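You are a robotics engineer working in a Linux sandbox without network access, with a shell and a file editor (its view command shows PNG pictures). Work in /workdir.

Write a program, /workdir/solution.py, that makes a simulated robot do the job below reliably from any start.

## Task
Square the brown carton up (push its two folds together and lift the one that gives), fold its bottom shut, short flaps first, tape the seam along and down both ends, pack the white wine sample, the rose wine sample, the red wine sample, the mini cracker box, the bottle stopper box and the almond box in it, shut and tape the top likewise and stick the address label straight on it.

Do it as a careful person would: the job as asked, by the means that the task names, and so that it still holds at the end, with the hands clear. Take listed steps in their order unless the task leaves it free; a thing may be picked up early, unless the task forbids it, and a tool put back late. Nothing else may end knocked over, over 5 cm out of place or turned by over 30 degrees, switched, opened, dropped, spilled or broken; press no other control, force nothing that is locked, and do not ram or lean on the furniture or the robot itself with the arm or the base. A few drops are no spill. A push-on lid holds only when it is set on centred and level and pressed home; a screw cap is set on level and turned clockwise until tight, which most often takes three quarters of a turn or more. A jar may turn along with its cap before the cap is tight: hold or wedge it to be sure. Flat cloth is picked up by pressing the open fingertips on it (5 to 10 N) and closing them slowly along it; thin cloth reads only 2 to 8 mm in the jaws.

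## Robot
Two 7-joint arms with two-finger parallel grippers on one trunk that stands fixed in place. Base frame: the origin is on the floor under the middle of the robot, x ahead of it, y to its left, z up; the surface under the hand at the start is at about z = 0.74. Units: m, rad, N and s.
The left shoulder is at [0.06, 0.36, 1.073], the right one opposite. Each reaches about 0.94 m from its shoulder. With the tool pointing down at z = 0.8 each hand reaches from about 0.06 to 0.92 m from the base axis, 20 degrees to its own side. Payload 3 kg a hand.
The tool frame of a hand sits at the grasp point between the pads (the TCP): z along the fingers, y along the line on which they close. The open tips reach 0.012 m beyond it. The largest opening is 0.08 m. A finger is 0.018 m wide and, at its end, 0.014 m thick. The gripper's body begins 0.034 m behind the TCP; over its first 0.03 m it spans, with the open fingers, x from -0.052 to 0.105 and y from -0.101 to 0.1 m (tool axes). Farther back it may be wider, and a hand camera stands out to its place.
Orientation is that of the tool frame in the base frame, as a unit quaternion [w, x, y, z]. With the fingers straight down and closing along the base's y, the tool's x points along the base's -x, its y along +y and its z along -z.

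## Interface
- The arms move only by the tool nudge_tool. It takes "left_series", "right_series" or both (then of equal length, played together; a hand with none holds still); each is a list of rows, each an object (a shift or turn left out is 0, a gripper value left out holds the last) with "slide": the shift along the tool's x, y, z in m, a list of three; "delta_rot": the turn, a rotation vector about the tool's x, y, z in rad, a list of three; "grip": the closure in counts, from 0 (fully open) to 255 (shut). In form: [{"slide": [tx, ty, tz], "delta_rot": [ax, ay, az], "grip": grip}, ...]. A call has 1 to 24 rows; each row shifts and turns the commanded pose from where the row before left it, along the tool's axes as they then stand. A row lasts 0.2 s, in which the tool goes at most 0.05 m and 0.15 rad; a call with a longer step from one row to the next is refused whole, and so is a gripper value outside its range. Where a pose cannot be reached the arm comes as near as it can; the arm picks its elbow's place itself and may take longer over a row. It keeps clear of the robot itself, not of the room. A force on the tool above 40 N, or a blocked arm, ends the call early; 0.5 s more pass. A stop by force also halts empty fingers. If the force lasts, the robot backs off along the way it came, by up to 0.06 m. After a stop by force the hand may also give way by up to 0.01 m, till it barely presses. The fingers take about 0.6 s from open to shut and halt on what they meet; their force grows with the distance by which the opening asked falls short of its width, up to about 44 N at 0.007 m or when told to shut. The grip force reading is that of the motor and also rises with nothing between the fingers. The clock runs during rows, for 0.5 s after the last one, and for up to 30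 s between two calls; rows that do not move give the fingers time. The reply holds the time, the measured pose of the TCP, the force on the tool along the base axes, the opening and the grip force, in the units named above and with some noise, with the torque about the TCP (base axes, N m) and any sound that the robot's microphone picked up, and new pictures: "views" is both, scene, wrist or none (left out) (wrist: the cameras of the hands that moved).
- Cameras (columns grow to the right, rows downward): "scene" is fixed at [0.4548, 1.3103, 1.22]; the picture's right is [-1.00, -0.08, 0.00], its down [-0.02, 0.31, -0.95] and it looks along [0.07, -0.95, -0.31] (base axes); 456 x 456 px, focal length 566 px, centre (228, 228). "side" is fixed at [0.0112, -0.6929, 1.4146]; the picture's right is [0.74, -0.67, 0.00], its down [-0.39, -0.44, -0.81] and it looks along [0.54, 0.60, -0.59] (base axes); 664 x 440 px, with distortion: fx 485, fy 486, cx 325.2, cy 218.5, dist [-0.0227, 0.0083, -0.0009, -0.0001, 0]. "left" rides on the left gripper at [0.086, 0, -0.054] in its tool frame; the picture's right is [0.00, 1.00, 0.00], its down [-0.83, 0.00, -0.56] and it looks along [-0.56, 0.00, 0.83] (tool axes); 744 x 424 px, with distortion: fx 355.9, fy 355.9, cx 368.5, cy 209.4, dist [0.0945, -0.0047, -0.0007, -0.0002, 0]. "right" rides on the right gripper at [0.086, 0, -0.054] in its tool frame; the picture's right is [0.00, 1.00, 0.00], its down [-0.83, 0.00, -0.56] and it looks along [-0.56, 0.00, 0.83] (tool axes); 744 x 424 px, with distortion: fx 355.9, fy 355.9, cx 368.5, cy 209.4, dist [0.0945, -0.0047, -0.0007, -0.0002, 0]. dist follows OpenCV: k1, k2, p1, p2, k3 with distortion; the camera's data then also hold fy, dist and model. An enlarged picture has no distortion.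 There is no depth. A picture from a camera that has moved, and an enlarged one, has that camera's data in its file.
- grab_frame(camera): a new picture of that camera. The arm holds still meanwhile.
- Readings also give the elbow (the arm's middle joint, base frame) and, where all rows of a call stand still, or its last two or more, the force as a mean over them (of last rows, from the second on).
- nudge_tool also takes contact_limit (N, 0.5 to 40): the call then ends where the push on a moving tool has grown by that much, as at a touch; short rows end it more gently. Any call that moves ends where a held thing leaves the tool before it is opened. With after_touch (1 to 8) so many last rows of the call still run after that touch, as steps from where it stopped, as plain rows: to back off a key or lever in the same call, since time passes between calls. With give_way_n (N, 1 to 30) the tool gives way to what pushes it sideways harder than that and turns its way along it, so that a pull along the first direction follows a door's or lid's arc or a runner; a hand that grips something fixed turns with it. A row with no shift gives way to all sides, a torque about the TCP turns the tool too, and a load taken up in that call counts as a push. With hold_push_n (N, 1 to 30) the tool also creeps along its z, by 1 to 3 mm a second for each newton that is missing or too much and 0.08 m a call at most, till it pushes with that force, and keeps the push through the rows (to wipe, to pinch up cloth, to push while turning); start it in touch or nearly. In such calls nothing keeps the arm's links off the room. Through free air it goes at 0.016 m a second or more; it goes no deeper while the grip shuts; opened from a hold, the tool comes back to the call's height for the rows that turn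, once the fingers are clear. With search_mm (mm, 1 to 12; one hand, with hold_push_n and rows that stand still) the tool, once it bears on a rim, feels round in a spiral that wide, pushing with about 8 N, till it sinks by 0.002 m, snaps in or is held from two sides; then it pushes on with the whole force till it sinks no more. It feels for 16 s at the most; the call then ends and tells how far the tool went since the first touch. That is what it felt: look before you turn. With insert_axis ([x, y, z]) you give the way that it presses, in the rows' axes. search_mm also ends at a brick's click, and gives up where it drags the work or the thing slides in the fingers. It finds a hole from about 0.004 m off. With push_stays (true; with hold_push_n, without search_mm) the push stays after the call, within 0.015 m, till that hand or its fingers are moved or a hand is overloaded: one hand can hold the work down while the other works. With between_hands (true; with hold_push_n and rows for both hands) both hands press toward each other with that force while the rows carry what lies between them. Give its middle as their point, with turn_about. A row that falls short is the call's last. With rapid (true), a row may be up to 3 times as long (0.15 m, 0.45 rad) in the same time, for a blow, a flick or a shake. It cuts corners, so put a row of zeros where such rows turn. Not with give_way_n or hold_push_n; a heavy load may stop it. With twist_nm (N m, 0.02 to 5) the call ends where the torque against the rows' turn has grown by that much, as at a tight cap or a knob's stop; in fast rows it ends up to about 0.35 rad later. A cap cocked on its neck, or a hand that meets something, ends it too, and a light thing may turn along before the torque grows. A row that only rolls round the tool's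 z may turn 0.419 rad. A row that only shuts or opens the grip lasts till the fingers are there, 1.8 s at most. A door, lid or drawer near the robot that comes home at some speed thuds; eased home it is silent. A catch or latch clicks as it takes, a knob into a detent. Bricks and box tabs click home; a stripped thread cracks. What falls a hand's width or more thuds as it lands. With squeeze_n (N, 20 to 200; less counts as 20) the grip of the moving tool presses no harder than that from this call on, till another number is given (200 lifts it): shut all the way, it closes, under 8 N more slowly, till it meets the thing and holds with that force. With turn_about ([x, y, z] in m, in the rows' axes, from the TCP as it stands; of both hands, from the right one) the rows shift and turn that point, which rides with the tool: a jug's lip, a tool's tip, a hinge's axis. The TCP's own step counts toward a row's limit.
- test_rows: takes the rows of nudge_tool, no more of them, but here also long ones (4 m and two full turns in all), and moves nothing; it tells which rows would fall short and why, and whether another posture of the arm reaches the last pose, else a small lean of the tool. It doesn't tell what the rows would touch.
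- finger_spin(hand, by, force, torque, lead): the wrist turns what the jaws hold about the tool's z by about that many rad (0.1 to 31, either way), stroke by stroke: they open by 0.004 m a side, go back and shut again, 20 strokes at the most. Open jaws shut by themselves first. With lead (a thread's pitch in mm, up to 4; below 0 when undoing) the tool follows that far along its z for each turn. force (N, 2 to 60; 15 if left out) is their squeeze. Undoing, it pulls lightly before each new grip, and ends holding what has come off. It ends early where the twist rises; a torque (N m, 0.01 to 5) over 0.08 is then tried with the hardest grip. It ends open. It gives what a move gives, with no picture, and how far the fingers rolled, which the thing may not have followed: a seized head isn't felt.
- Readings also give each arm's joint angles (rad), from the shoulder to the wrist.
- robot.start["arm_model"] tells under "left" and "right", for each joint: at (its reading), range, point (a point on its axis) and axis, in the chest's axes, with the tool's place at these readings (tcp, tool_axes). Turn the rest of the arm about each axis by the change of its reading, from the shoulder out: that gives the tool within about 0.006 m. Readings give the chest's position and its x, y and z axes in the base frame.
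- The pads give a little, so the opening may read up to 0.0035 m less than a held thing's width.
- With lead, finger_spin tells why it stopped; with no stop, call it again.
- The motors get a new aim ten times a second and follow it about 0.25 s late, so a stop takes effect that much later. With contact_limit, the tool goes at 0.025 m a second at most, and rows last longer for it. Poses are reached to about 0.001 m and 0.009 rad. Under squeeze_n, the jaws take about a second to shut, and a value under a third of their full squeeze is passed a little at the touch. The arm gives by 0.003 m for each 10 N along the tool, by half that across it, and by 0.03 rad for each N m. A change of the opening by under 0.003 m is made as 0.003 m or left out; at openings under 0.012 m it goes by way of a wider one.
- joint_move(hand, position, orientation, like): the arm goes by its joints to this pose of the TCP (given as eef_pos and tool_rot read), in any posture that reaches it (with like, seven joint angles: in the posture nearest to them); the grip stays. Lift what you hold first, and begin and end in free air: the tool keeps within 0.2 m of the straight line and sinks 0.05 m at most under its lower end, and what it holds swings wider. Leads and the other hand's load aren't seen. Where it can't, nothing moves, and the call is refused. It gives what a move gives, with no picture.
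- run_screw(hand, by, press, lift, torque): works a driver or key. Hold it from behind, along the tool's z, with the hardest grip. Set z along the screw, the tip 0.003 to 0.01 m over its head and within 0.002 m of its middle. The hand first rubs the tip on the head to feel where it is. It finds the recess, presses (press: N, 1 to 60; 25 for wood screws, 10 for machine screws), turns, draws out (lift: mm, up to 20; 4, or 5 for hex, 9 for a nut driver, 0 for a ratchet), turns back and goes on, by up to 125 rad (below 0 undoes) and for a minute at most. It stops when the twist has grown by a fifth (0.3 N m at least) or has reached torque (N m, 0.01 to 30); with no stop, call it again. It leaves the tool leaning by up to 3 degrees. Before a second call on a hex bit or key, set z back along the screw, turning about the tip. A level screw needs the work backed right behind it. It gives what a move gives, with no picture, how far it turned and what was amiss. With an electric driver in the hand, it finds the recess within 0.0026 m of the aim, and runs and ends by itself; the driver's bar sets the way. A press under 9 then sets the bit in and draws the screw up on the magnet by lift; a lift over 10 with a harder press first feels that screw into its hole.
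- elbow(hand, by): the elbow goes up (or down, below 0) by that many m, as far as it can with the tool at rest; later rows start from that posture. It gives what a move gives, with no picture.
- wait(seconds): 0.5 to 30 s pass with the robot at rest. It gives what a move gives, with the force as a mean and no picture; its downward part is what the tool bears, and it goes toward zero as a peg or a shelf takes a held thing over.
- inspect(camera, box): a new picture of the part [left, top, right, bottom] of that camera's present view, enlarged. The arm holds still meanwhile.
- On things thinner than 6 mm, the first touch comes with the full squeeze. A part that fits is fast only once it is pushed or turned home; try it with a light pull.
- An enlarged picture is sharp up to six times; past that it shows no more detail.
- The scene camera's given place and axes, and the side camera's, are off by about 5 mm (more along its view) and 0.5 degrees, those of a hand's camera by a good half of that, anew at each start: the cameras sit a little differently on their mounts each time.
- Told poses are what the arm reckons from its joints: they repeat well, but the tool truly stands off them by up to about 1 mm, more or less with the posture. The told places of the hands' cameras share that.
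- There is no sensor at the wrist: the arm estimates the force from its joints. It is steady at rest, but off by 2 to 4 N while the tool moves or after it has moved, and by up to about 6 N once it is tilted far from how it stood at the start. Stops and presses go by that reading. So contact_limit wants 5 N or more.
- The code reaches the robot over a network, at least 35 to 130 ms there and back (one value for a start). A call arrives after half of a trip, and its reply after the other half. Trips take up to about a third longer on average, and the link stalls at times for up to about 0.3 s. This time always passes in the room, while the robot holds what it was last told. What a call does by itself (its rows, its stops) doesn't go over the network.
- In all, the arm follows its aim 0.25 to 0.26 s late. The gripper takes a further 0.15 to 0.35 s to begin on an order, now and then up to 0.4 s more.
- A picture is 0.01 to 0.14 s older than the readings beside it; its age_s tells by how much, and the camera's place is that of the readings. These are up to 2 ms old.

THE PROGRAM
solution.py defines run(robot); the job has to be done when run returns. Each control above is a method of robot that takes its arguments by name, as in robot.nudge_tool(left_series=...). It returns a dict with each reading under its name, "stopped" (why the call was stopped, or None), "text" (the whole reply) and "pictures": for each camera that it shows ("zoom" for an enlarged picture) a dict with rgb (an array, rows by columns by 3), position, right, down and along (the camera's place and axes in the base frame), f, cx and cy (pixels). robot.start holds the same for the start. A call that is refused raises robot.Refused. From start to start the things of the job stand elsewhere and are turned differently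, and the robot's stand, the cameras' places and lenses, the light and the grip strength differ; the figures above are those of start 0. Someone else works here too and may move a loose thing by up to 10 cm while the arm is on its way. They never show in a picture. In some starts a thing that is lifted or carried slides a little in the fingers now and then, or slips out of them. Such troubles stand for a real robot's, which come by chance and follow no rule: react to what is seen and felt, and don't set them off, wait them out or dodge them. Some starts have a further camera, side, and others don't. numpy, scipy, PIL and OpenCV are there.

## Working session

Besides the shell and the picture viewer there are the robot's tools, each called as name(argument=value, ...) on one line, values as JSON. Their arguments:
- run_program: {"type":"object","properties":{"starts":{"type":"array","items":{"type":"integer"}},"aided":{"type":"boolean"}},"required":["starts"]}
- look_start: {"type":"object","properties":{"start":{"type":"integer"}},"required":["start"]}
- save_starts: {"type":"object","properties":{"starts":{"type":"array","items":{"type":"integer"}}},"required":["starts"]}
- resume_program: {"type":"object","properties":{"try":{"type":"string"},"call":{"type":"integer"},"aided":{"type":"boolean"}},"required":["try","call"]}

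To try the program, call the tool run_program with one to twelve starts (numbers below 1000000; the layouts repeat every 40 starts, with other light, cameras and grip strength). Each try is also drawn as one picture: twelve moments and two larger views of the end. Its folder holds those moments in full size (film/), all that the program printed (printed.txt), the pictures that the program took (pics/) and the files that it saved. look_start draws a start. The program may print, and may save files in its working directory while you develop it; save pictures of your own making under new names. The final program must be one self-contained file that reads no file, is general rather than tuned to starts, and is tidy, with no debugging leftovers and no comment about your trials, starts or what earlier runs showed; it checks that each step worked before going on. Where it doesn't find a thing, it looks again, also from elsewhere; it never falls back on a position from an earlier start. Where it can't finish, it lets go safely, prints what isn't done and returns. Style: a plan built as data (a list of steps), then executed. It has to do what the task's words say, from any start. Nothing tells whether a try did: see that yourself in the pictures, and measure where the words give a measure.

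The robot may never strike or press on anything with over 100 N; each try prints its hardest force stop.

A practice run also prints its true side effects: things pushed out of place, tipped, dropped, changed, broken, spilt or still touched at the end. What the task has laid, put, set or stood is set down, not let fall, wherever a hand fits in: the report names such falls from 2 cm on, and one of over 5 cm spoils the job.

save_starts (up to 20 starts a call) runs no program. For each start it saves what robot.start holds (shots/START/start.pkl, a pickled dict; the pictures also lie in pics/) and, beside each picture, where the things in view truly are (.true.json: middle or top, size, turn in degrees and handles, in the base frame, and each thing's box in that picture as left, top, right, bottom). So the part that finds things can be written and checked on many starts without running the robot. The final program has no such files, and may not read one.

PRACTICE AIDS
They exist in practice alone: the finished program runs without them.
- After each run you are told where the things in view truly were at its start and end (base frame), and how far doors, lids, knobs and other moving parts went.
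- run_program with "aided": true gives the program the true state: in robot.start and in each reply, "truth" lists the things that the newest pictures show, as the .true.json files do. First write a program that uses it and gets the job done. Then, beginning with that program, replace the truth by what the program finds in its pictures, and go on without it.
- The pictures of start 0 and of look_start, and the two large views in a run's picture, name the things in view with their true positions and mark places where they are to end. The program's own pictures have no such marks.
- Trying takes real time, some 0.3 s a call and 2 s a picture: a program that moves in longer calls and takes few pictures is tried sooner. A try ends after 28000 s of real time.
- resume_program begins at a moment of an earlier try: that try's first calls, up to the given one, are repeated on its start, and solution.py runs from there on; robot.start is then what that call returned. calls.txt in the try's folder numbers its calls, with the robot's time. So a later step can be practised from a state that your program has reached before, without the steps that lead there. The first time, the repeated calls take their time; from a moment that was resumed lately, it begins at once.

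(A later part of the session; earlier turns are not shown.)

```bash
cd /workdir && sed -n 1010,1500p /tmp/final.py
```

```text
        return best.values

    def tube(self, blank):
        """The lying carton's upper wall, and the angle of its short walls."""
        starts = [vec(*blank.at(foot + 0.17 * cos(angle))[:2], blank.yaw, angle)
                  for foot, angle in ((0.005, 80), (-0.01, 55), (-0.05, 25), (-0.085, 4))]
        x, y, yaw, angle = self.carton(self.watch(Place(blank.middle, 0), *HANDS), tube_faces, starts, vec(0.05, 0.05, 15, 20))
        return Place(vec(x, y, TABLE + 0.002 + 0.17 * sin(angle)), yaw), angle

    def box(self, hands, *folds):
        """Finds the standing box anew, from guesses at its flaps' folds (far, left, near, right). Tells the folds."""
        box = self.places["carton"]
        hinges = box.middle[2]
        values = self.carton(self.watch(box, *hands), lambda values: box_faces(hinges, values),
                             [vec(*box.middle[:2], box.yaw, 0, *fold) for fold in folds],
                             vec(0.05, 0.05, 15, 0.2 if hinges == UPRIGHT else 3, 5, 5, 5, 5))
        self.places["carton"] = box_at(values, values[2], hinges)
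        return values[4:]

    def upright_flaps(self):
        """The hands at whose sides a long flap stands up."""
        box = self.places["carton"]
        views = self.watch(box, *HANDS)
        guess = Guess(CARD, lambda folds: box_faces(box.middle[2], [*box.middle[:2], box.yaw, 0, *folds]),
                      vec(75, 0, 75, 0), np.full(4, 3))
        fit(views, [guess])
        shown = [np.concatenate([view.shows(guess.faces(guess.values), index, DIM_CARD) for view in views]) for index in (4, 8)]
        return {hand for hand, points in zip(HANDS, shown) if points.mean() > 0.45}

    def in_box(self, view, name):
        """Whether a view from above shows an item's paint inside the open box."""
        shape = SHAPES[name][0]
        points = self.places["carton"].outer(grid(np.arange(-0.11, 0.11, 0.004), np.arange(-0.075, 0.075, 0.004), -0.06))
        colours, clear = view.colours(points[None])
        share = (likeness(colours, shape.paint) * clear).sum() * 0.004 ** 2 / shape.size[:2].prod()
        return share > 0.15

    def gun_seat(self):
        """How far the gun has slid in the right hand (along the tool's x), and how it is tipped between the pads."""
        (p, rotation), view = self.rig.pose(RIGHT), self.view(RIGHT)

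        def held(points, values=np.zeros(5)):
            turned = (points - GRIP) @ IN_HAND @ (turn(UP, values[4]) @ turn(ACROSS, values[3])).T
            return (turned + values[:3]) @ rotation.T + p

        def beginning(paint, mark, shifts, tipped):
            """How far from a mark on the gun, toward its roller, a paint begins."""
            points = mark + grid(shifts, np.linspace(-0.004, 0.004, 5), 0)
            colours, _ = view.colours(held(points, vec(0, 0, 0, tipped, 0)).reshape(5, -1, 3))
            return shifts[np.argmin(np.cumsum(likeness(colours, paint).mean(0) - 0.5))]

        view.clear[:] = 1
        butt = beginning(RED, vec(-0.152, -0.018, 0.017), np.arange(0.04, 0.12, 0.001), 0)
        if butt > 0.045:
            return -butt, 0
        guess = Guess(RED, partial(held, block_faces(*HANDLE)), np.zeros(5), vec(0.02, 0.003, 0.001, 10, 2))
        fit([view], [guess], (0.005, 0.002, 0.001))
        slid = -beginning(AMBER, PLATE_EDGE, np.arange(-0.008, 0.018, 0.00025), guess.values[3])
        return slid, guess.values[3]

    def tape(self):
        """Whether tape lies all along the seam and down both ends."""
        box, far = self.places["carton"], far_hand(self.places["carton"])
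        across = (-0.055, -0.047, 0.047, 0.055, -0.01, -0.007, 0.007, 0.01)

        def contrast(view, along, up):
            """How much the hue on both sides of the seam differs from that of the card farther out."""
            hues = view.colours(box.outer(grid(along, across, up)).reshape(len(across), -1, 3))[0][..., 1:]
            return np.linalg.norm([hues[4:6].mean(0), hues[6:].mean(0)] - np.median(hues[:4], 0), axis=2).min(0)

        tops, ends = [], []
        for hand, end in ((far, 1), (OTHER[far], -1)):
            outward = unit(end * box.along + 0.4 * SIDE[hand] * box.across)
            self.rig.swing(hand, (box.at(0.14 * end, 0.09 * SIDE[hand], 0.1), leaning(outward, 10, outward)))
            view = self.view(hand)
            self.rig.swing(hand, watch_pose(hand, box))
            tops.append(contrast(view, np.linspace(-0.11, 0.11, 23), 0.003))
            ends.append(contrast(view, end * CORNER, np.linspace(-0.012, -0.024, 4)))
        return np.concatenate([np.max(tops, 0), *ends]).min() > 0.07

    def stuck_label(self):
        """The label's place on top of the box, or None."""
        box, label = self.places["carton"], SHAPES["label"][0]
        shape = replace(label, faces=label.faces * (1, 1, 0) + (UPRIGHT + 0.003 - TABLE) * UP)
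        place = self.find(self.watch(box, *HANDS), "label", [shape], box.middle, ["carton"])
        return place if place and covered(place.middle, box, 0) else None


# ---------------------------------------------------------------- taking things and setting them down

@dataclass(frozen=True)
class Hold:
    """How a hand takes a thing across its width: at which end the camera is, how far off its grip, how tilted."""
    hand: str
    end: int
    offset: float
    pitch: float = 0
    roll: float = 0
    margin: float = 0.011

    def pose(self, place):
        rotation = turn(place.across, self.pitch) @ turn(place.along, self.roll) @ aimed(-UP, self.end * place.along)
        deeper = 0.01 * max(abs(sin(self.pitch)), abs(sin(self.roll)))
        return place.outer(place.shape.grip - (self.end * self.offset, 0, deeper)), rotation

    @property
    def level(self):
        """The hold as it is once the pads have rolled the thing square to themselves."""
        return replace(self, roll=0)

    def opening(self, place):
        return place.shape.width + 2 * self.margin

    def way(self, place):
        """Four poses that lead from free air down to the thing."""
        pose = self.pose(place)
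        return [*rising(self.hand, pose, FREE)[::-1], moved(pose, 0.05 * UP), pose]

    def twist(self, pose):
        """How far the wrist is wound from the middle of its range."""
        return wrap(bearing(pose[1][:, 0]) - bearing(pose[0] - SHOULDER[self.hand]) - 135 * SIDE[self.hand])

    def onward(self, place, goal):
        """The poses that take the thing on to a goal, if there is one, turning the way round that the wrist can."""
        def wound(pose):
            return bearing(pose[0] - SHOULDER[self.hand]) + self.twist(pose)

        if goal is None:
            return []
        first = moved(self.pose(place), 0.045 * UP)
        if goal[1][2, 2] > -0.3:
            ahead = turn(UP, np.clip(wrap(place.yaw), -25, 25) - place.yaw) @ first[1]
            return self.onward(place, (first[0], ahead)) + [goal]
        yaw = wound(goal) - wound(first)
        unwound = goal[0], turn(UP, -yaw) @ goal[1]
        return [(p, turn(UP, share * yaw) @ rotation) for share in np.linspace(0, 1, 4)
                for p, rotation in [between(first, unwound, share)]]

    def suits(self, rig, place, others, goal=None):
        pose, balls = self.pose(place), hand_balls(self.opening(place), *self.way(place))
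        return (abs(self.twist(pose)) < 150 and stretch(self.hand, wrist(pose)) > 0.335
                and (balls[:, 2] - balls[:, 3]).min() > TABLE + 0.003 and room(balls, [place]) > 0
                and room(balls, others) > (0.001 if place.shape in SHAPES[GUN] else 0.003)
                and rig.comfort(self.hand, self.way(place) + self.onward(place, goal)) > 0.1)


GUN_HOLD = Hold(RIGHT, -1, 0, margin=0.014)
PACKING_HOLDS = [Hold(LEFT, end, 0.005, margin=margin) for margin in (0.011, 0.007) for end in (-1, 1)]
MOVING_HOLDS = sorted((Hold(hand, end, offset, pitch, roll, margin) for hand in HANDS for end in (-1, 1)
                       for offset in (0, 0.018, -0.018) for pitch in (0, 15, -15, 30, -30, 45, -45)
                       for roll in (0, 15, -15, 27, -27) for margin in (0.011, 0.007)),
                      key=lambda hold: abs(hold.pitch) + 2 * abs(hold.roll) + 600 * abs(hold.offset) - 5000 * hold.margin
                      + 200 * (hold.hand == RIGHT))
PLAIN_HOLDS = [Hold(hand, end, 0) for hand in (RIGHT, LEFT) for end in (1, -1)]
GUN_HOLDS = [GUN_HOLD, *sorted((hold for hold in MOVING_HOLDS if not hold.offset), key=lambda hold: hold.hand == LEFT)]


def first_hold(job, name, holds, goal=None):
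    place, others = job.eyes.places[name], job.eyes.others(name)
    return next((hold for hold in holds if not (name == FRAIL and hold.roll) and hold.suits(job.rig, place, others, goal)), None)


def approach(job, hold, place, goal):
    """Brings an open hand over a thing, in a posture from which it can carry the thing to a goal."""
    rig, way = job.rig, hold.way(place)
    if np.linalg.norm(rig.aim[OTHER[hold.hand]][0] - way[0][0]) < 0.4:
        rig.rest(OTHER[hold.hand])
    rig.rise(hold.hand, FREE)
    rig.grip({hold.hand: hold.opening(place)})
    rig.swing(hold.hand, *way, *hold.onward(place, goal), beside=place_balls(job.box)[:, :3])
    rig.move(hold.hand, way[1])


def grip_lightly(rig, hand, width):
    """Closes the jaws till they just bear on a frail thing. Their last stroke is the shortest that they can make."""
    for deeper in (0, 0.001):
        rig.grip({hand: width + 0.007}, squeeze=200)
        for gap in (0.0019, 0.0007, 0, -0.0006):
            if rig.width(hand) > width + 0.0005 - deeper / 2:
                rig.grip({hand: width + gap - deeper})
        if rig.squeeze(hand) > 1.4:
            return


def take(job, name, holds, goal):
    """Grips a thing with the first of some holds that suits, and tells which; None if it turns out that none does."""
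    rig, eyes, shape = job.rig, job.eyes, job.eyes.places[name].shape
    for _ in range(5):
        seen, hold = eyes.places[name], first_hold(job, name, holds, goal)
        if not hold or (name == GUN and seen.shape is not shape):
            return None
        hand = hold.hand
        approach(job, hold, seen, goal)
        view = eyes.view(hand)
        rig.move(hand, hold.way(seen)[2])
        place = eyes.locate(name, view, eyes.view(hand))
        place.yaw = seen.yaw + wrap(place.yaw - seen.yaw, place.shape.yaws.stop)
        if place.shape is not seen.shape or np.linalg.norm(place.middle - seen.middle) > 0.01 or abs(place.yaw - seen.yaw) > 10:
            continue
        if rig.aim[hand][0][2] > FREE:
            approach(job, hold, place, goal)
        *_, near, grasp = hold.way(place)
        rig.move(hand, near, moved(grasp, 0.03 * UP), pace=0.01)
        if rig.move(hand, grasp, pace=0.004, touch=8):
            continue
        if name == FRAIL:
            grip_lightly(rig, hand, place.shape.width)
        else:
            rig.grip({hand: 0}, squeeze=200 if shape is FLAT_GUN else 20)
        if rig.holds(hand) and abs(rig.width(hand) - place.shape.width) < 0.008:
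            job.held = name, hold
            return hold
        rig.grip({hand: hold.opening(place)})
    raise Trouble(f"the {name} was not caught")


def low_way(job, poses):
    """A way for the hand that holds something, lifted just clear of all things, so that its load cannot fall far."""
    name, hold = job.held
    place, others = job.eyes.places[name], job.eyes.others(name)
    p, rotation = hold.pose(place)
    load = np.vstack([HAND_BALLS, finger_balls(place.shape.width), carried(place_balls(place), (-p @ rotation, rotation.T))])
    way, lifts = poses[:1] + in_steps(poses, 0.02, 0.12), []
    for pose in way:
        balls = carried(load, pose)
        least = max(0, TABLE + 0.045 - (balls[:, 2] - balls[:, 3]).min())
        lifts.append(next(lift for lift in least + np.arange(0, 1, 0.01) if room(balls + (0, 0, lift, 0), others) > 0.012))
    steps = np.abs(np.arange(len(way)) - np.arange(len(way))[:, None])
    return [moved(pose, lift * UP) for pose, lift in zip(way, (lifts - 0.05 * np.maximum(0, steps - 1)).max(1))]


def carry(job, *poses):
    """Takes what a hand holds through some poses, or over them where things are in the way."""
    hand = job.held[1].hand
    job.rig.move(hand, *low_way(job, [job.rig.aim[hand], *poses]), gently=True, pace=0.028)


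def put_at(job, place):
    """Carries what a hand holds to a place, lowers it till it is felt to stand, and looks how it has come to lie."""
    rig, name, hold = job.rig, job.held[0], job.held[1].level
    *above, _, pose = hold.way(place)
    carry(job, *hold.onward(place, rig.aim[hold.hand])[::-1])
    rig.move(hold.hand, moved(pose, 0.02 * UP), gently=True)
    rig.move(hold.hand, moved(pose, -0.003 * UP * (name != FRAIL)), pace=0.002, touch=6)
    rig.grip({hold.hand: hold.opening(place)})
    job.eyes.places[name], job.held = place, None
    rig.move(hold.hand, *above[::-1])
    job.eyes.locate(name, job.eyes.view(hold.hand))


def dragging_ways(job, name):
    """Ways for a hand's fingertips down onto a thing and on toward free room, the best first, each with its hand."""
    place, others = job.eyes.places[name], job.eyes.others(name)
    top, underside = place.outer(place.shape.top + TIP * UP), place.shape.underside
    haven = vec(0.55, job.gun_home.middle[1] if name == GUN else 0.45, TABLE)
    directions = [heading(place.yaw + angle) for angle in range(0, 360, 45)]
    shifts = [0.1 * way for way in directions[2::4]] if underside else [r * way for r in (0.1, 0.05) for way in directions]
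    hands = sorted(HANDS, key=lambda hand: SIDE[hand] * (job.box.middle - top)[1])

    def merit(shift):
        stops = [replace(place, middle=place.middle + share * shift) for share in (0.3, 0.6, 0.9)]
        gaps = [room(place_balls(stop), others) for stop in stops]
        handy = place.shape.width and not underside and any(hold.suits(job.rig, stops[-1], others) for hold in PLAIN_HOLDS)
        tried = sum(math.dist(top + shift, point) < 0.025 for point in job.dragged)
        return (gaps[-1] + 3 * np.minimum(gaps, 0).sum() - 0.6 * math.dist(top + shift, haven) + 0.08 * handy - 0.04 * tried
                + 0.4 * underside * shift @ place.across)

    for shift in sorted(shifts, key=merit, reverse=True)[:5]:
        for hand, lean, toward, camera in product(hands, (0, 20, 35, 45), directions, directions):
            first = top, leaning(toward, lean, camera)
            if (lean or toward is directions[0]) and 0.335 < stretch(hand, wrist(first)) < 0.82:
                poses = [*rising(hand, first, FREE)[::-1], moved(first, 0.09 * UP), first, moved(first, shift)]
                if (covered(poses[-1][0], job.eyes.places["table"], -0.05) and room(carried(HAND_BALLS, first), [place]) > 0
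                        and room(hand_balls(0, *in_steps(poses, 0.04, 1)), others) > -0.008 and job.rig.comfort(hand, poses) > 0.1):
                    yield hand, poses


def drag_thing(job, name):
    """Draws a thing that no hand can take toward free room. Tells whether there was a way to try that."""
    rig = job.rig
    for hand, poses in dragging_ways(job, name):
        _, over, near, first, last = poses
        job.dragged += first[0], last[0]
        rig.rest(OTHER[hand])
        rig.rise(hand, FREE)
        rig.grip({hand: 0})
        rig.swing(hand, *poses)
        rig.move(hand, over, near, pace=0.02)
        if rig.move(hand, (at_height(first[0], TABLE + 0.022), first[1]), pace=0.002, touch=6):
            rig.shift(hand, last[0] - first[0], pace=0.005, hold_push_n=-7 * first[1][2, 2])
        rig.shift(hand, -0.03 * first[1][:, 2])
        job.eyes.locate(name)
        return True
    return False


# ---------------------------------------------------------------- squaring the carton up
# The flat carton's length points at the fold that gives; its bottom flaps are then on the right.

def drag_way(blank, goal, cost):
    """Places through which the flat carton goes to a goal, turning where the cost of the room it takes is least."""
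    yaws = np.append(blank.yaw, span(blank.yaw, blank.yaw + wrap(goal.yaw - blank.yaw), 8))

    def way(via):
        first, last = ([a + (b - a) * share for share in span(0, 1, 0.03 / (0.001 + np.linalg.norm(b - a)))]
                       for a, b in ((blank.middle, via), (via, goal.middle)))
        stops = [(p, yaws[0]) for p in first] + [(via, yaw) for yaw in yaws[1:]] + [(p, yaws[-1]) for p in last]
        return [Place(*stop, blank.shape) for stop in stops]

    def trouble(via):
        detour = np.linalg.norm(via - blank.middle) + np.linalg.norm(via - goal.middle)
        return cost(np.vstack(list(map(place_balls, way(via))))) + 0.1 * detour

    vias = (blank.middle + goal.middle) / 2 + grid(np.linspace(-0.09, 0.09, 7), np.linspace(-0.06, 0.06, 5), 0)
    return way(min(vias, key=trouble))


def dragging_points(way):
    """For each hand, its fingertip's points on the flat carton along as much of a way as the arms can follow."""
    def followed(along, across, first):
        points = []
        for place in way:
            angle = first + place.yaw - way[0].yaw
            pair = [place.at(along, across) + 0.115 * SIDE[hand] * heading(angle) for hand in HANDS]
            if abs(angle - 90) > 30 or max(map(stretch, HANDS, pair)) > 0.77 or (np.abs(place.inner(pair)) > (0.16, 0.125, 1)).any():
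                break
            points.append(pair)
        return points

    choices = sorted(grid(np.linspace(-0.12, 0.12, 13), np.linspace(-0.1, 0.1, 11), range(62, 119, 7)),
                     key=lambda choice: math.hypot(*choice[:2]) + 0.0003 * abs(choice[2] - 90))
    points = max((followed(*choice) for choice in choices), key=len)
    if len(points) < 2:
        raise Trouble("the carton is out of reach")
    return dict(zip(HANDS, zip(*points)))


def drag_carton(job):
    """Slides and turns the flat carton, under a fingertip of each hand, to where the hands have room at its folds."""
    rig = job.rig

    def poses(part, height):
        return {hand: [(p + height * UP, leaning(SIDE[hand] * ACROSS, 5, SIDE[hand] * ACROSS)) for p in points[hand][part]]
                for hand in HANDS}

    for _ in range(6):
        blank = job.eyes.locate("carton", *job.eyes.watch(Place(job.box.middle, 0), *HANDS))
        if np.linalg.norm(blank.middle - job.flat.middle) < 0.008 and abs(wrap(blank.yaw - job.flat.yaw)) < 3:
            return blank
        points = dragging_points([blank] + drag_way(blank, job.flat, job.crowding))
        rig.grip({LEFT: 0, RIGHT: 0})
        rig.follow(poses(slice(1), 0.2))
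        rig.follow(poses(slice(1), 0.036), pace=0.02)
        rig.follow(poses(slice(1), 0.018), pace=0.002, pressing=True)
        rig.follow(poses(slice(1, None), 0.018), pace=0.008, pressing=True)
        rig.follow(poses(slice(-1, None), 0.26))
    raise Trouble("the carton does not slide")


def stop_pose(blank, angle=0):
    """The left hand that stops one fold, leaning back and giving way as the wall beside it rises to an angle."""
    height, lean = (np.interp(angle, [35, 60, 104], values) for values in ([0.0143, 0.0155, 0.038], [3, 8, 20]))
    along = np.interp(angle, [73, 104], [-0.22, -0.246])
    return blank.at(along, 0, height), leaning(-blank.along, lean, -blank.along)


def push_pose(blank):
    """The right hand, ready to push at the fold that gives."""
    return blank.at(0.223, 0, 0.014), leaning(-blank.along, 5, blank.along)


def corner_pose(hinge, x, angle, press):
    """The lifting hand on the rising corner, when the wall under it stands at an angle on its hinge."""
    rotation = leaning(-x, np.interp(angle, [32, 70, 95], [5, 40, 45]), x)
    corner = hinge + (0.17 - press) * (x * cos(angle) + UP * sin(angle)) + 0.002 * UP
    return corner + rotation @ vec(0.0095, 0, np.interp(angle, [32, 60], [-0.004, 0.002])), rotation


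def foot_slide(angle):
    """How far the carton's foot has slid away from the stop when its walls stand at an angle."""
    return np.interp(angle, [55, 70, 90, 104, 134], [0, 0.017, 0.018, 0.019, 0.065])


def raising_pose(hinge, x, angle):
    return corner_pose(hinge + foot_slide(angle) * x, x, angle, np.interp(angle, [105, 125], [0.004, 0.002]))


def tipping_way(tube):
    """The right hand's way to the upper bottom flap of the lying carton (three poses), and on till it hangs."""
    x, y = tube.along, tube.across
    p, rotation = tube.at(0, -0.115), aimed(y, x)
    tipped = [(p + UP * np.interp(a, [0, 20, 50, 90], [0.06, 0.14, 0.2, 0.16]) + y * 0.1 * a / 90, turn(-x, a) @ rotation)
              for a in (0, 10, 20, 35, 50, 70, 90)]
    return [(p - 0.06 * y + 0.12 * UP, turn(-x, 40) @ rotation), (p - 0.05 * y, rotation), (p, rotation)] + tipped


def squaring_stage(blank):
    stop, push = moved(stop_pose(blank), -0.008 * blank.along), moved(push_pose(blank), 0.004 * blank.along)
    raising = [raising_pose(blank.at(0.015), blank.along, angle) for angle in (32, 70, 104, 120, 134)]
    return Stage([(RIGHT, 0.048, [moved(push, 0.1 * UP), push, *raising]),
                  (RIGHT, 0.048, tipping_way(Place(blank.at(-0.02, 0, 0.17), blank.yaw))),
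                  (LEFT, 0.048, [stop, stop_pose(blank, 100)])],
                 [place_balls(blank)])


def come_to_folds(rig, blank, stop, push):
    wide = {LEFT: moved(stop, -0.012 * blank.along), RIGHT: moved(push, 0.007 * blank.along)}
    rig.grip({LEFT: 0.048, RIGHT: 0.048})
    rig.swing(RIGHT, (at_height(push[0], 1.035), push[1]), push, *squaring_stage(blank).ways[0][2][2:])
    rig.swing(LEFT, moved(stop, 0.28 * UP), stop)
    rig.follow({hand: [moved(wide[hand], 0.05 * UP)] for hand in HANDS})
    rig.follow({LEFT: [wide[LEFT], stop], RIGHT: [wide[RIGHT], push]}, pace=0.004)
    for _ in range(3):  # the folds lock if the stop is a little too high
        if abs(rig.pose(LEFT)[0][2] - stop[0][2]) > 0.0008:
            rig.move(LEFT, stop)


def squeeze_folds(rig, blank):
    """Pushes the folds together and lifts the one that gives to 32 degrees. Tells where the wall under it is hinged."""
    x = blank.along
    if not rig.shift(RIGHT, -0.045 * x, pace=0.002, touch=8):
        raise Trouble("the folds were not met")
    rig.shift(RIGHT, -0.008 * x + 0.006 * UP, pace=0.002, pressing=True)
    for _ in range(3):
        rig.shift(RIGHT, -0.003 * x, pace=0.002, pressing=True)
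    fold = rig.pose(RIGHT)[0], push_pose(blank)[1]
    rig.move(RIGHT, *(moved(fold, 0.17 * (x * (cos(a) - cos(5)) + UP * (sin(a) - sin(5))) - x * 0.008 * (1 - a / 34))
                      for a in span(5, 32, 3.3)), pressing=True)
    return at_height(rig.pose(LEFT)[0], TABLE + 0.003) + 0.25 * x


def raise_fold(rig, blank, hinge, angle):
    """Takes the walls from an angle well past upright, holds them there and lets them spring back to square."""
    x, angles = blank.along, span(angle, 104, 3)
    rig.follow({RIGHT: [raising_pose(hinge, x, a) for a in angles], LEFT: [stop_pose(blank, a) for a in angles]}, pressing=True)
    rig.shift(LEFT, -0.01 * x + 0.02 * UP, -0.1 * x + 0.15 * UP, -0.05 * x + 0.1 * UP)
    rig.move(RIGHT, *(raising_pose(hinge, x, a) for a in span(104, 134, 3)), pressing=True)
    rig.wait(3)
    rig.move(RIGHT, *(corner_pose(hinge + 0.063 * x, x, a, np.interp(a, [100, 130], [-0.003, 0])) for a in span(134, 78, 3)),
             pressing=True)
    rig.shift(RIGHT, 0.05 * x + 0.05 * UP, 0.08 * UP)


def square_up(job):
    rig, eyes = job.rig, job.eyes
    tube, angle = eyes.tube(job.box) if job.squeezed else (None, 0)
    if angle < 7:
        blank = drag_carton(job)
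        come_to_folds(rig, blank, stop_pose(blank), push_pose(blank))
        job.squeezed = True
        raise_fold(rig, blank, squeeze_folds(rig, blank), 32)
    elif angle < 72:
        hinge = at_height(tube.at(0.107 - 0.17 * cos(angle) - foot_slide(angle)), TABLE + 0.003)
        blank = eyes.places["carton"] = Place(at_height(hinge - 0.022 * tube.along, TABLE), tube.yaw, job.box.shape)
        corner = raising_pose(hinge, tube.along, angle)
        clear_items(job, busy_room(squaring_stage(blank)), [item.name for item in ITEMS])
        come_to_folds(rig, blank, stop_pose(blank, angle), moved(corner, 0.035 * tube.along))
        rig.move(RIGHT, corner, pace=0.003, pressing=True)
        raise_fold(rig, blank, hinge, angle)
    job.tube, angle = eyes.tube(job.box)
    if angle < 72:
        raise Trouble("the carton does not stay open")


def stand_up(job):
    rig, spot = job.rig, job.spot
    tube, job.tube = job.tube or job.eyes.tube(job.box)[0], None
    over, before, grasp, *tipping = tipping_way(tube)
    down = spot.at(-0.01, -WIDTH / 2, 0.065), aimed(-UP, -spot.along)
    rig.grip({LEFT: OPEN, RIGHT: 0.048})
    rig.rest(LEFT)
    rig.swing(RIGHT, over, before, grasp, *tipping, down)
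    rig.move(RIGHT, before)
    rig.move(RIGHT, grasp, pace=0.02)
    rig.grip({RIGHT: 0}, squeeze=200)
    try:
        if rig.width(RIGHT) < 0.0012:
            raise Trouble("the flap was not caught")
        rig.move(RIGHT, *tipping, moved(down, 0.075 * UP), moved(down, 0.015 * UP), gently=True, pace=0.03, swing=0.1)
        rig.move(RIGHT, moved(down, -0.008 * UP), pace=0.002, touch=6)
    finally:
        rig.grip({RIGHT: 0.03})
    job.eyes.places["carton"] = spot
    rig.shift(RIGHT, 0.1 * UP)


# ---------------------------------------------------------------- folding the flaps
# The box's length points away from the robot, its "across" to the robot's left.

STANDING, CREASED, SHUT = (0, 0, 0, 0), (75, 50, 75, 50), (90, 90, 90, 90)
FOLD_STATES = STANDING, (72, 0, 72, 0), (75, 50, 75, 0), (75, 0, 75, 50), CREASED, SHUT
```

```bash
cd /workdir && cat src/i_flaps.py src/k_pack.py | grep -v '# dev$'
```

```text
# ---------------------------------------------------------------- folding the flaps
# The box's length points away from the robot, its "across" to the robot's left.

STANDING, CREASED, SHUT = (0, 0, 0, 0), (75, 50, 75, 50), (90, 90, 90, 90)
FOLD_STATES = STANDING, (72, 0, 72, 0), (75, 50, 75, 0), (75, 0, 75, 50), CREASED, SHUT


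def short_flap_pose(box, hand, angle):
    """An open hand whose inner finger has folded the short flap at its end to an angle.

    Where the box stands far out the wrists lean apart, so that one arm gets past the other.
    """
    far = far_hand(box)
    lean = SIDE[hand] * np.interp(stretch(far, box.at(0.2)), [0.74, 0.78], [0, 7])
    lever = np.interp(angle, [0, 40], [0.06, 0.05])
    inward = lever * sin(angle) - 0.002 * cos(angle) - np.interp(angle, [80, 110], [0.054, 0.042])
    height = lever * cos(angle) + 0.002 * sin(angle) - 0.004 + TIP
    along, across = (LENGTH / 2 - inward) * (1 if hand == far else -1), -0.0265 * SIDE[far] - 0.054 * sin(lean)
    return box.at(along, across, height), leaning(box.across, lean, SIDE[far] * box.across)


def edge_pose(box, hand, angle, press, lean=15):
    """An open hand with both fingertips on the edge of the long flap at its side, folded to an angle."""
    outward = SIDE[hand] * box.across
    rotation = leaning(outward, lean, outward)
    edge = box.at(0, SIDE[hand] * (WIDTH / 2 - FLAP * sin(angle)), FLAP * cos(angle) + 0.00175 * sin(angle) - press)
    return edge + rotation @ (0.003, 0, -TIP), rotation


def folding_stage(box):
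    return Stage([(hand, OPEN, [short_flap_pose(box, hand, angle) for angle in (-15, 40, 122)]) for hand in HANDS],
                 [place_balls(box)])


def fold_short_flaps(rig, box):
    """Folds both short flaps well past level and holds them there, so that they stay nearly shut."""
    far = far_hand(box)

    def sweep(first, last):
        rig.follow({hand: [short_flap_pose(box, hand, a) for a in span(first, last, 8)] for hand in HANDS},
                   pressing=True)

    for hand in (OTHER[far], far):
        ready = short_flap_pose(box, hand, -15)
        above = moved(ready, 0.05 * UP)
        aside = moved(above, 0.08 * UP + 0.15 * SIDE[hand] * box.across - 0.05 * box.along * (hand == far))
        rig.swing(hand, aside, above, ready, short_flap_pose(box, hand, 122))
        rig.move(hand, above, ready)
    sweep(-15, 122)
    rig.wait(5)
    sweep(122, 50)
    rig.follow({hand: [(at_height(rig.aim[hand][0], box.middle[2] + 0.115), rig.aim[hand][1])] for hand in HANDS})


def crease_long_flap(job, hand, midway=None):
    """Folds a long flap flat, and holds it there so that it stays half shut."""
    rig, box = job.rig, job.box

    def pressed(angle):
        return edge_pose(box, hand, angle, 0.0045, np.interp(angle, [0, 35, 60], [15, 30, 15]) if midway else 15)

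    rig.move(hand, edge_pose(box, hand, 0, -0.05), edge_pose(box, hand, 0, -0.012))
    rig.move(hand, pressed(0), pace=0.002, pressing=True)
    rig.move(hand, *map(pressed, span(0, 35, 4)), pressing=True)
    job.creased.add(hand)
    if midway:
        midway()
    rig.move(hand, *map(pressed, span(35, 86, 5)), pressing=True)
    rig.wait(4)
    rig.move(hand, *(edge_pose(box, hand, a, np.interp(a, [30, 86], [-0.005, 0.002])) for a in span(86, 30, 7)))
    rig.move(hand, moved(rig.aim[hand], 0.06 * UP + 0.1 * SIDE[hand] * box.across), watch_pose(hand, box))


def fold_three_flaps(job):
    """Short flaps first; one hand holds them down till the first long flap is over them."""
    rig, holder = job.rig, far_hand(job.box)
    folder = OTHER[holder]
    fold_short_flaps(rig, job.box)
    rig.shift(folder, 0.3 * SIDE[folder] * job.box.across + 0.08 * UP)
    rig.swing(folder, watch_pose(folder, job.box), *(edge_pose(job.box, folder, angle, 0) for angle in (0, 88)))
    job.eyes.box([folder], (72, 0, 72, 0))
    box = job.box
    hold = box.at(0, 0.05 * SIDE[holder], TIP - 0.004), aimed(-UP, SIDE[holder] * box.across)

    def let_go():
        rig.shift(holder, 0.03 * UP, pace=0.01)
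        rig.shift(holder, 0.085 * UP)
        rig.move(holder, watch_pose(holder, box))

    rig.move(holder, moved(hold, 0.11 * UP), moved(hold, 0.05 * UP))
    rig.move(holder, hold, pace=0.005, pressing=True)
    crease_long_flap(job, folder, midway=let_go)


def fold_flaps(job):
    rig, eyes = job.rig, job.eyes
    rig.grip({LEFT: OPEN, RIGHT: OPEN})
    for _ in range(5):
        _, left, _, right = eyes.box(HANDS, *FOLD_STATES)
        if max(left, right) < 25:
            job.creased.clear()
        left_to_do = set(HANDS) - job.creased or eyes.upright_flaps()
        if not left_to_do:
            return
        if job.creased:
            crease_long_flap(job, min(left_to_do))
        else:
            centre_box(job)
            fold_three_flaps(job)
    raise Trouble("a long flap stands up again")


# ---------------------------------------------------------------- shifting the box and turning it over

def wall_pose(hand, middle, across, roll, press):
    """An open hand with its fingertips on a long wall, at one side of a point in the box, rolled with the box."""
    outward = SIDE[hand] * across
    rotation = turn(across, roll) @ leaning(outward, 80, UP)
    return middle + outward * (WIDTH / 2 + 0.004 - press) - TIP * rotation[:, 2], rotation


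def wall_poses(stops, press):
    return {hand: [wall_pose(hand, *stop, press) for stop in stops] for hand in HANDS}


def quarter_turns(box, spot):
    """Two quarter turns, each a list of (grip point, across, roll): onto the box's end, and on onto its bottom."""
    def stops(first, last, across, roll):
        return [(first, box.across, roll), (at_height(first, 0.99), box.across, roll),
                (at_height((first + last) / 2, 0.99), unit(box.across + across), roll + 45),
                (at_height(last, 0.99), across, roll + 90), (last, across, roll + 90)]

    level = TABLE + LENGTH / 2 + 0.062
    return (stops(box.at(-0.06, 0, -0.04), at_height(box.at(0.055), level), box.across, -30),
            stops(at_height(box.at(0.009), level), at_height(spot.at(0.06), UPRIGHT - 0.015), spot.across, -90))


def turning_stage(box):
    first, second = quarter_turns(box, box)
    swept = carried(block_balls((-0.17, -0.09, -0.17), (0.17, 0.09, -0.15)), (box.middle, box.axes))
    return Stage([(hand, OPEN, way + wall_poses(second[-1:], -0.03)[hand])
                  for hand, way in wall_poses(first + second, 0).items()], [swept])


def come_to_walls(rig, stops):
    rig.grip({LEFT: OPEN, RIGHT: OPEN})
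    for hand, way in wall_poses(stops, -0.03).items():
        rig.swing(hand, moved(way[0], (FREE - way[0][0][2]) * UP + 0.05 * SIDE[hand] * stops[0][1]), *way)


def leave_walls(rig, box):
    rig.follow({hand: [moved(rig.aim[hand], 0.04 * SIDE[hand] * box.across + 0.25 * UP)] for hand in HANDS})


def centre_box(job):
    """Slides the box back to its spot between both hands, if it has strayed."""
    rig, box, spot = job.rig, job.box, job.spot
    if math.dist(box.middle[:2], spot.middle[:2]) < 0.025 and abs(box.yaw - spot.yaw) < 7 and taping_slack(box) > 0:
        return
    folds = job.eyes.box(HANDS, *FOLD_STATES)
    stops = [(at_height(place.at(0.06), box.middle[2] - 0.012), place.across, 0) for place in (job.box, spot)]
    come_to_walls(rig, stops)
    rig.follow(wall_poses(stops[:1], -0.03))
    rig.follow(wall_poses(stops, 0.003), pace=0.004, swing=0.03, pressing=True)
    rig.follow(wall_poses(stops[1:], -0.03), pace=0.006)
    leave_walls(rig, spot)
    job.eyes.places["carton"] = box_at(spot.middle, spot.yaw, box.middle[2])
    job.eyes.box(HANDS, folds)


def turn_over(job):
    rig = job.rig
    if job.box.middle[2] == BOTTOM_UP:
        first, second = quarter_turns(job.box, job.spot)
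        come_to_walls(rig, second if job.on_end else first + second)
        for stops in (first, second)[job.on_end:]:
            middle, across, roll = stops[-1]
            rig.follow(wall_poses(stops[:1], -0.03))
            rig.follow(wall_poses(stops[:1], 0.004), pace=0.004, pressing=True)
            rig.follow(wall_poses(stops[1:-1] + [(middle + 0.012 * UP, across, roll)], 0.004),
                       pace=0.02, swing=0.1, gently=True, pressing=True)
            rig.follow(wall_poses([(middle - 0.002 * UP, across, roll)], 0.004), pace=0.002, pressing=True)
            job.on_end = not job.on_end
            rig.follow(wall_poses(stops[-1:], -0.03), pace=0.006)
        job.eyes.places["carton"] = box_at(job.spot.middle, job.spot.yaw, UPRIGHT)
        job.creased, job.rolled = set(), False
        leave_walls(rig, job.spot)
    job.eyes.box(HANDS, STANDING)


# ---------------------------------------------------------------- packing

def inside_pose(box, along, z):
    """The left hand in the open box, which it fills from side to side; it leans to get nearer to an end."""
    lean = np.interp(along, [-0.0255, -0.013, 0.008, 0.0245], [-10, 0, 0, 10])
    return at_height(box.at(along, -0.0255), z), leaning(-box.along, lean, box.across)


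def packing_goal(box):
    return inside_pose(box, 0, 0.82)


def shove(rig, box, item, z):
    """Clears a gap beside an item with the backs of the fingers, unless something lies in their way."""
    beside, (near, far) = -0.016 * np.sign(item.along), item.gap
    rig.grip({LEFT: 0})
    rig.move(LEFT, inside_pose(box, beside, z + 0.026), pace=0.02)
    if not rig.move(LEFT, inside_pose(box, beside, z + 0.008), inside_pose(box, (near + far) / 2, z), pace=0.003, touch=8):
        rig.grip({LEFT: far - near - 0.028})
        rig.grip({LEFT: far - near - 0.036})


def lower_item(rig, box, item):
    """Lowers the held item to its place in the box. Tells whether it has come to stand on something else."""
    rig.move(LEFT, inside_pose(box, 0, 0.88), gently=True, pace=0.02)
    if not rig.move(LEFT, inside_pose(box, item.along, item.height + 0.015), pace=0.004, touch=8):
        rig.move(LEFT, inside_pose(box, item.along, item.height), pace=0.002, touch=6)
    return rig.aim[LEFT][0][2] > item.height + 0.012


def put_in(job, item):
    rig, eyes = job.rig, job.eyes
    eyes.box([RIGHT], STANDING)
    box, width = job.box, rig.width(LEFT)
    carry(job, *job.held[1].onward(eyes.places[item.name], packing_goal(box)))
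    stacked = lower_item(rig, box, item)
    if stacked and item is ITEMS[-2]:  # the middle has to stay free for the last item
        item = replace(ITEMS[0], name=item.name)
        stacked = lower_item(rig, box, item)
    z = rig.aim[LEFT][0][2] if stacked else TABLE + 0.039
    rig.grip({LEFT: width + 0.012})
    job.held = None
    rig.shift(LEFT, 0.025 * UP, pace=0.01)
    if item.gap:
        shove(rig, box, item, z)
    rig.move(LEFT, inside_pose(box, 0, 0.88), inside_pose(box, 0, 1.04), pace=0.03)


def is_packed(job, item):
    over = inside_pose(job.box, 0, 1.04)
    if sum(apart(job.rig.aim[LEFT], over)) > 0.05:
        job.rig.swing(LEFT, over)
    return job.eyes.in_box(job.eyes.view(LEFT), item.name)


def pack(job, item):
    centre_box(job)
    try:
        for _ in range(3):
            job.eyes.come_to_watch(job.box, RIGHT)
            fallen_in = covered(job.eyes.places[item.name].middle, job.box, -0.015)
            if fallen_in or take(job, item.name, PACKING_HOLDS, packing_goal(job.box)):
                break
            clear_items(job, busy_room(box_work(job)), [item.name])
        else:
            raise Trouble(f"the {item.name} cannot be got at")
    except Unseen as unseen:
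        print(f"{unseen} on the table; looking into the box")
    if job.held:
        put_in(job, item)
    if not is_packed(job, item):
        raise Trouble(f"the {item.name} is not in the box")
    del job.eyes.places[item.name]
```

```bash
cd /workdir && cat src/l_label.py src/m_layout.py | grep -v '# dev$'
```

```text
# ---------------------------------------------------------------- the label
# The right hand pinches the label's overhanging end at its right corner.

PINCH = vec(-0.046, -0.026, 0.075)
LAYING = [(0.057, 0.16, 80), (0.045, 0.108, 80), (0.04, 0.097, 78), (0.012, 0.08, 70), (-0.014, 0.05, 65),
          (-0.026, 0.025, 60)]


def pinch_rotation(place, skew, pitch, hang):
    """The hand on a label that lies like a place; with hang, the label's far end points that much down."""
    way = heading(place.yaw + 90 - skew)
    return turn(place.across, hang) @ aimed(way * cos(pitch) - UP * sin(pitch), np.cross(UP, way))


def peeling_way(label, skew):
    """The way to the label's corner (three poses), and on till it is peeled off upward and hangs."""
    corner = PINCH - 0.00015 * abs(skew) * AHEAD

    def peeled(length, hang, pitch):
        return label.at(*corner + length * vec(1 - cos(hang), 0, sin(hang))), pinch_rotation(label, skew, pitch, hang)

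    pinch = moved(peeled(0, 0, 26.5), 0.001 * UP)
    aside = moved(pinch, 0.005 * UP - 0.045 * heading(label.yaw + 90 - skew))
    top = Place(peeled(0.1, 90, 0)[0] + 0.1 * UP - np.clip(label.middle[0] - 0.55, 0, 0.05) * AHEAD, label.yaw / 2)
    return [moved(aside, 0.15 * UP), aside, pinch, peeled(0.015, 25, 20), peeled(0.034, 40, 5),
            peeled(0.06, 55, 0), peeled(0.115, 65, 0), (top.middle, pinch_rotation(top, skew, 0, 90))]


def peeling_skew(rig, label):
    return max((0, 20, -15, 35), key=lambda skew: min(rig.comfort(RIGHT, peeling_way(label, skew)), 0.2))


def laying_way(box, skew):
    """The way that sets the hanging label's far end on the right long flap and rolls it down toward the robot."""
    return [(box.at(along, PINCH[1] - FLAP / 2, up + 0.002), pinch_rotation(box, skew, 0, hang)) for along, up, hang in LAYING]


def pinning_pose(box, up):
    """The left hand with its fingertips on the laid label's far end, or some way above it."""
    rotation = leaning(box.across, 15, box.across)
    return box.at(0.038, -0.038, up + 0.002) - TIP * rotation[:, 2], rotation


def laying_stage(box):
    way = laying_way(box, 0)
    return Stage([(RIGHT, 0.02, [way[0], way[-1], moved(way[-1], -0.03 * box.across)])])


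def label_work(job):
    label = job.eyes.places["label"]
    return Stage([(RIGHT, 0.03, peeling_way(label, peeling_skew(job.rig, label))), *laying_stage(job.box).ways])


def peel_label(job):
    rig, eyes = job.rig, job.eyes
    rig.grip({RIGHT: 0.027})
    rig.swing(RIGHT, (eyes.places["label"].at(up=0.28) - 0.06 * AHEAD, aimed(-UP, -AHEAD)))
    label = eyes.locate("label", eyes.view(RIGHT))
    skew = peeling_skew(rig, label)
    above, aside, pinch, *peeling, hanging = way = peeling_way(label, skew)
    rig.swing(RIGHT, *way, *laying_way(job.box, skew)[::5])
    rig.move(RIGHT, aside, gently=True)
    rig.move(RIGHT, pinch, pace=0.01)
    rig.grip({RIGHT: 0.012})
    rig.move(RIGHT, *peeling[:2], pace=0.004)
    rig.grip({RIGHT: 0}, squeeze=200)
    rig.move(RIGHT, *peeling[2:], pace=0.006)
    job.pinch = skew
    rig.move(RIGHT, hanging, gently=True, pace=0.02)


def lay_label(job):
    """The left hand pins the label to the box while the right one comes off its glue."""
    rig, box = job.rig, job.box
    way = laying_way(box, job.pinch)
    rig.grip({LEFT: 0.008})
    rig.move(RIGHT, *way[:2], gently=True, pace=0.02)
    rig.move(RIGHT, *way[2:], pace=0.004)
    rig.move(LEFT, pinning_pose(box, 0.1), pinning_pose(box, 0.02))
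    rig.move(LEFT, pinning_pose(box, 0), pace=0.003, pressing=True)
    rig.grip({RIGHT: 0.02})
    job.pinch = None
    rig.shift(RIGHT, -0.03 * box.across, pace=0.004)
    rig.shift(RIGHT, -0.04 * box.across + 0.2 * UP)
    rig.move(LEFT, pinning_pose(box, 0.1), watch_pose(LEFT, box))


def stick_label(job):
    job.eyes.box(HANDS, SHUT)
    if job.eyes.stuck_label():
        return
    if job.pinch is None:
        peel_label(job)
    lay_label(job)
    if not job.eyes.stuck_label():
        raise Trouble("the label is not on the box")


def press_label(job):
    """Dabs the whole label down with the fingertips."""
    rig, box = job.rig, job.box

    def seen():
        label = job.eyes.stuck_label()
        if not label:
            raise Trouble("the label is not on the box")
        return Place(at_height(label.middle, UPRIGHT), box.yaw + wrap(label.yaw - box.yaw, 180))

    def dab(along, up):
        return laid.at(along, 0, TIP + up), aimed(-UP, -laid.along)

    laid = seen()
    rig.swing(RIGHT, dab(0.046, 0.18), dab(0.046, 0), dab(-0.046, 0))
    for opening in (0.008, 0.042):
        rig.grip({RIGHT: opening})
        rig.move(RIGHT, dab(0.046, 0.03))
        rig.move(RIGHT, *(dab(along, up) for along in np.linspace(0.046, -0.046, 5)
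                          for up in (0.016, 0.008, 0.004, 0.002, 0, 0, 0.016)), pressing=True)
    rig.rise(RIGHT, FREE)
    skew = seen().yaw - box.yaw
    if abs(skew) > 10:
        raise Trouble(f"the label is {abs(skew):.0f} degrees askew")


# ---------------------------------------------------------------- making room

def boxing_stage(spot):
    """All that is done to the standing box."""
    boxes = [box_at(spot.middle, spot.yaw, hinges) for hinges in (BOTTOM_UP, UPRIGHT)]
    stages = [*map(taping_stage, boxes), *map(folding_stage, boxes), turning_stage(boxes[0]), laying_stage(boxes[1])]
    return Stage([way for stage in stages for way in stage.ways], [load for stage in stages for load in stage.loads])


def box_work(job):
    return boxing_stage(job.spot)


def on_table(job, place, margin):
    return covered(place_balls(place)[:, :3], job.eyes.places["table"], -margin).all()


def best_place(job, places, stage_at, cost):
    """The place for a stage that best weighs the arms' comfort against what is in the way and a further cost."""
    balls = stage_at(Place(TABLE * UP, 0, places[0].shape)).balls()
    costs = [job.crowding(carried(balls, (at_height(place.middle, 0), place.axes))) + cost(place) for place in places]
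    best, least = None, 3.0
    for index in np.argsort(costs):
        needed = 0.25 - (least - costs[index]) / 2
        if needed > 0.24:
            break
        comfort = stage_at(places[index]).comfort(job.rig, max(needed, 0.03))
        if comfort > max(needed, 0.03):
            best, least = places[index], costs[index] + 2 * max(0, 0.25 - comfort)
    if not best:
        raise Trouble("there is no room to work in")
    return best


def choose_places(job):
    """Chooses where the box will stand and where the flat carton is squared up."""
    blank, gun = job.eyes.places["carton"], job.eyes.places[GUN]
    fetching = hand_balls(0.05, *GUN_HOLD.way(gun))
    spots = [box_at(p, p[2], BOTTOM_UP) for p in grid(np.arange(0.47, 0.62, 0.02), np.arange(-0.1, 0.27, 0.02), range(-15, 16, 5))]
    spots = [spot for spot in spots if on_table(job, spot, 0.005) and taping_slack(spot) > 0.012]
    job.spot = best_place(job, spots, boxing_stage,
                          lambda spot: abs(spot.middle[0] - 0.53) + 0.3 * abs(spot.middle[1] - 0.11) + 0.002 * abs(spot.yaw)
                          + 0.3 * (room(fetching, [spot]) < 0))
    flats = [Place(at_height(p, TABLE), p[2], blank.shape)
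             for p in grid(np.arange(0.5, 0.67, 0.02), np.arange(-0.1, 0.17, 0.02), range(-110, -59, 10))]
    job.flat = best_place(job, [flat for flat in flats if on_table(job, flat, 0.01)], squaring_stage,
                          lambda flat: 0.2 * np.linalg.norm(flat.middle - blank.middle) + 0.5 * abs(flat.middle[0] - 0.58)
                          + 0.3 * abs(flat.middle[1] - 0.02) + 0.001 * abs(flat.yaw + 90))


def busy_room(stage):
    """Balls for the room that a stage takes near the table."""
    balls = stage.balls()
    return balls[balls[:, 2] - balls[:, 3] < TABLE + 0.12]


def packable(job, place, others, holds=PACKING_HOLDS):
    return any(hold.suits(job.rig, place, others, packing_goal(job.spot)) for hold in holds)


def item_parking(job, name, hold, busy):
    """The nearest place that is out of the way and good for packing from; the right hand just passes an item on."""
    now, others = job.eyes.places[name], job.eyes.others(name)
    box = [box_at(job.spot.middle, job.spot.yaw, UPRIGHT)] * (hold.hand == LEFT)
    places = [Place(at_height(p, TABLE), p[2], now.shape)
              for p in grid(np.arange(0.34, 0.85, 0.025), np.arange(-0.2, 0.75, 0.025), range(0, 360, 45))
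              if all(0.36 < stretch(hand, p) < 0.78 for hand in (LEFT, hold.hand))]
    twist = hold.twist(hold.pose(now))
    places.sort(key=lambda place: math.dist(place.middle, now.middle) + 0.0005 * abs(hold.twist(hold.pose(place)) - twist))
    return next((place for gap in (0.035, 0.015) for place in places
                 if on_table(job, place, 0.025) and room(place_balls(place), others) > gap
                 and (hold.hand == RIGHT or room(busy, [place]) > 0.015)
                 and packable(job, place, others + box, PACKING_HOLDS[:2])
                 and hold.level.suits(job.rig, place, others, hold.pose(now))), None)


def gun_parking(job, busy, hold=GUN_HOLD):
    """The gun's own place, or the nearest to it that is out of the way."""
    home, now, others = job.gun_home, job.eyes.places[GUN], job.eyes.others(GUN)
    places = [Place(at_height(p, TABLE), p[2], FLAT_GUN)
              for p in grid(np.arange(0.38, 0.87, 0.02), np.arange(-0.7, -0.05, 0.02), range(-105, 106, 15))]
    places.sort(key=lambda place: np.linalg.norm(place.middle - home.middle) + 0.002 * abs(place.yaw))
    return next((place for place, gap in [(home, 0.003), *product(places, [0.012])]
                 if gun_fits(job, place, gap) and room(busy, [place]) > gap + 0.004
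                 and room(hand_balls(0.05, GUN_HOLD.pose(place)), others) > gap - 0.003 and gun_suits(job, place, job.spot)
                 and (hold is GUN_HOLD or hold.level.suits(job.rig, place, others, hold.pose(now)))), None)


def move_thing(job, name, busy):
    """Sets a thing down where it is out of the way and easy to take. Tells whether there was a way to try that."""
    hold = first_hold(job, name, GUN_HOLDS if name == GUN else MOVING_HOLDS)
    place = hold and (gun_parking(job, busy, hold) if name == GUN else item_parking(job, name, hold, busy))
    if place and take(job, name, [hold], hold.level.pose(place)):
        put_at(job, replace(place, shape=job.eyes.places[name].shape))
    return bool(place)


def clear_items(job, busy, names):
    """Moves those of some items that are in the way, or hard to take for packing, and any that hem them in."""
    places, box = job.eyes.places, box_at(job.spot.middle, job.spot.yaw, UPRIGHT)
    for _ in range(16):
        awkward = [name for name in names
                   if room(busy, [places[name]]) < 0.006 or not packable(job, places[name], job.eyes.others(name) + [box])]
        if not awkward:
            return
        beside = [item.name for item in ITEMS if item.name in places and item.name not in awkward
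                  and room(place_balls(places[item.name]), [places[name] for name in awkward]) < 0.03]
        if not (any(move_thing(job, name, busy) for name in awkward + beside)
                or any(drag_thing(job, name) for name in sorted(awkward + beside, key=FRAIL.__eq__))):
            break
    raise Trouble(f"the {awkward[0]} cannot be got at")


def make_room(job):
    """Moves the gun and the items out of the way of the work, and to where they can be taken later."""
    choose_places(job)
    dragging = list(map(place_balls, drag_way(job.box, job.flat, job.crowding)))
    squaring, boxing = squaring_stage(job.flat), boxing_stage(job.spot)
    coming = Stage(squaring.ways + boxing.ways, dragging + squaring.loads + boxing.loads)
    clear_items(job, busy_room(coming), [item.name for item in ITEMS])
    put_gun_away(job, lambda job: coming)
```

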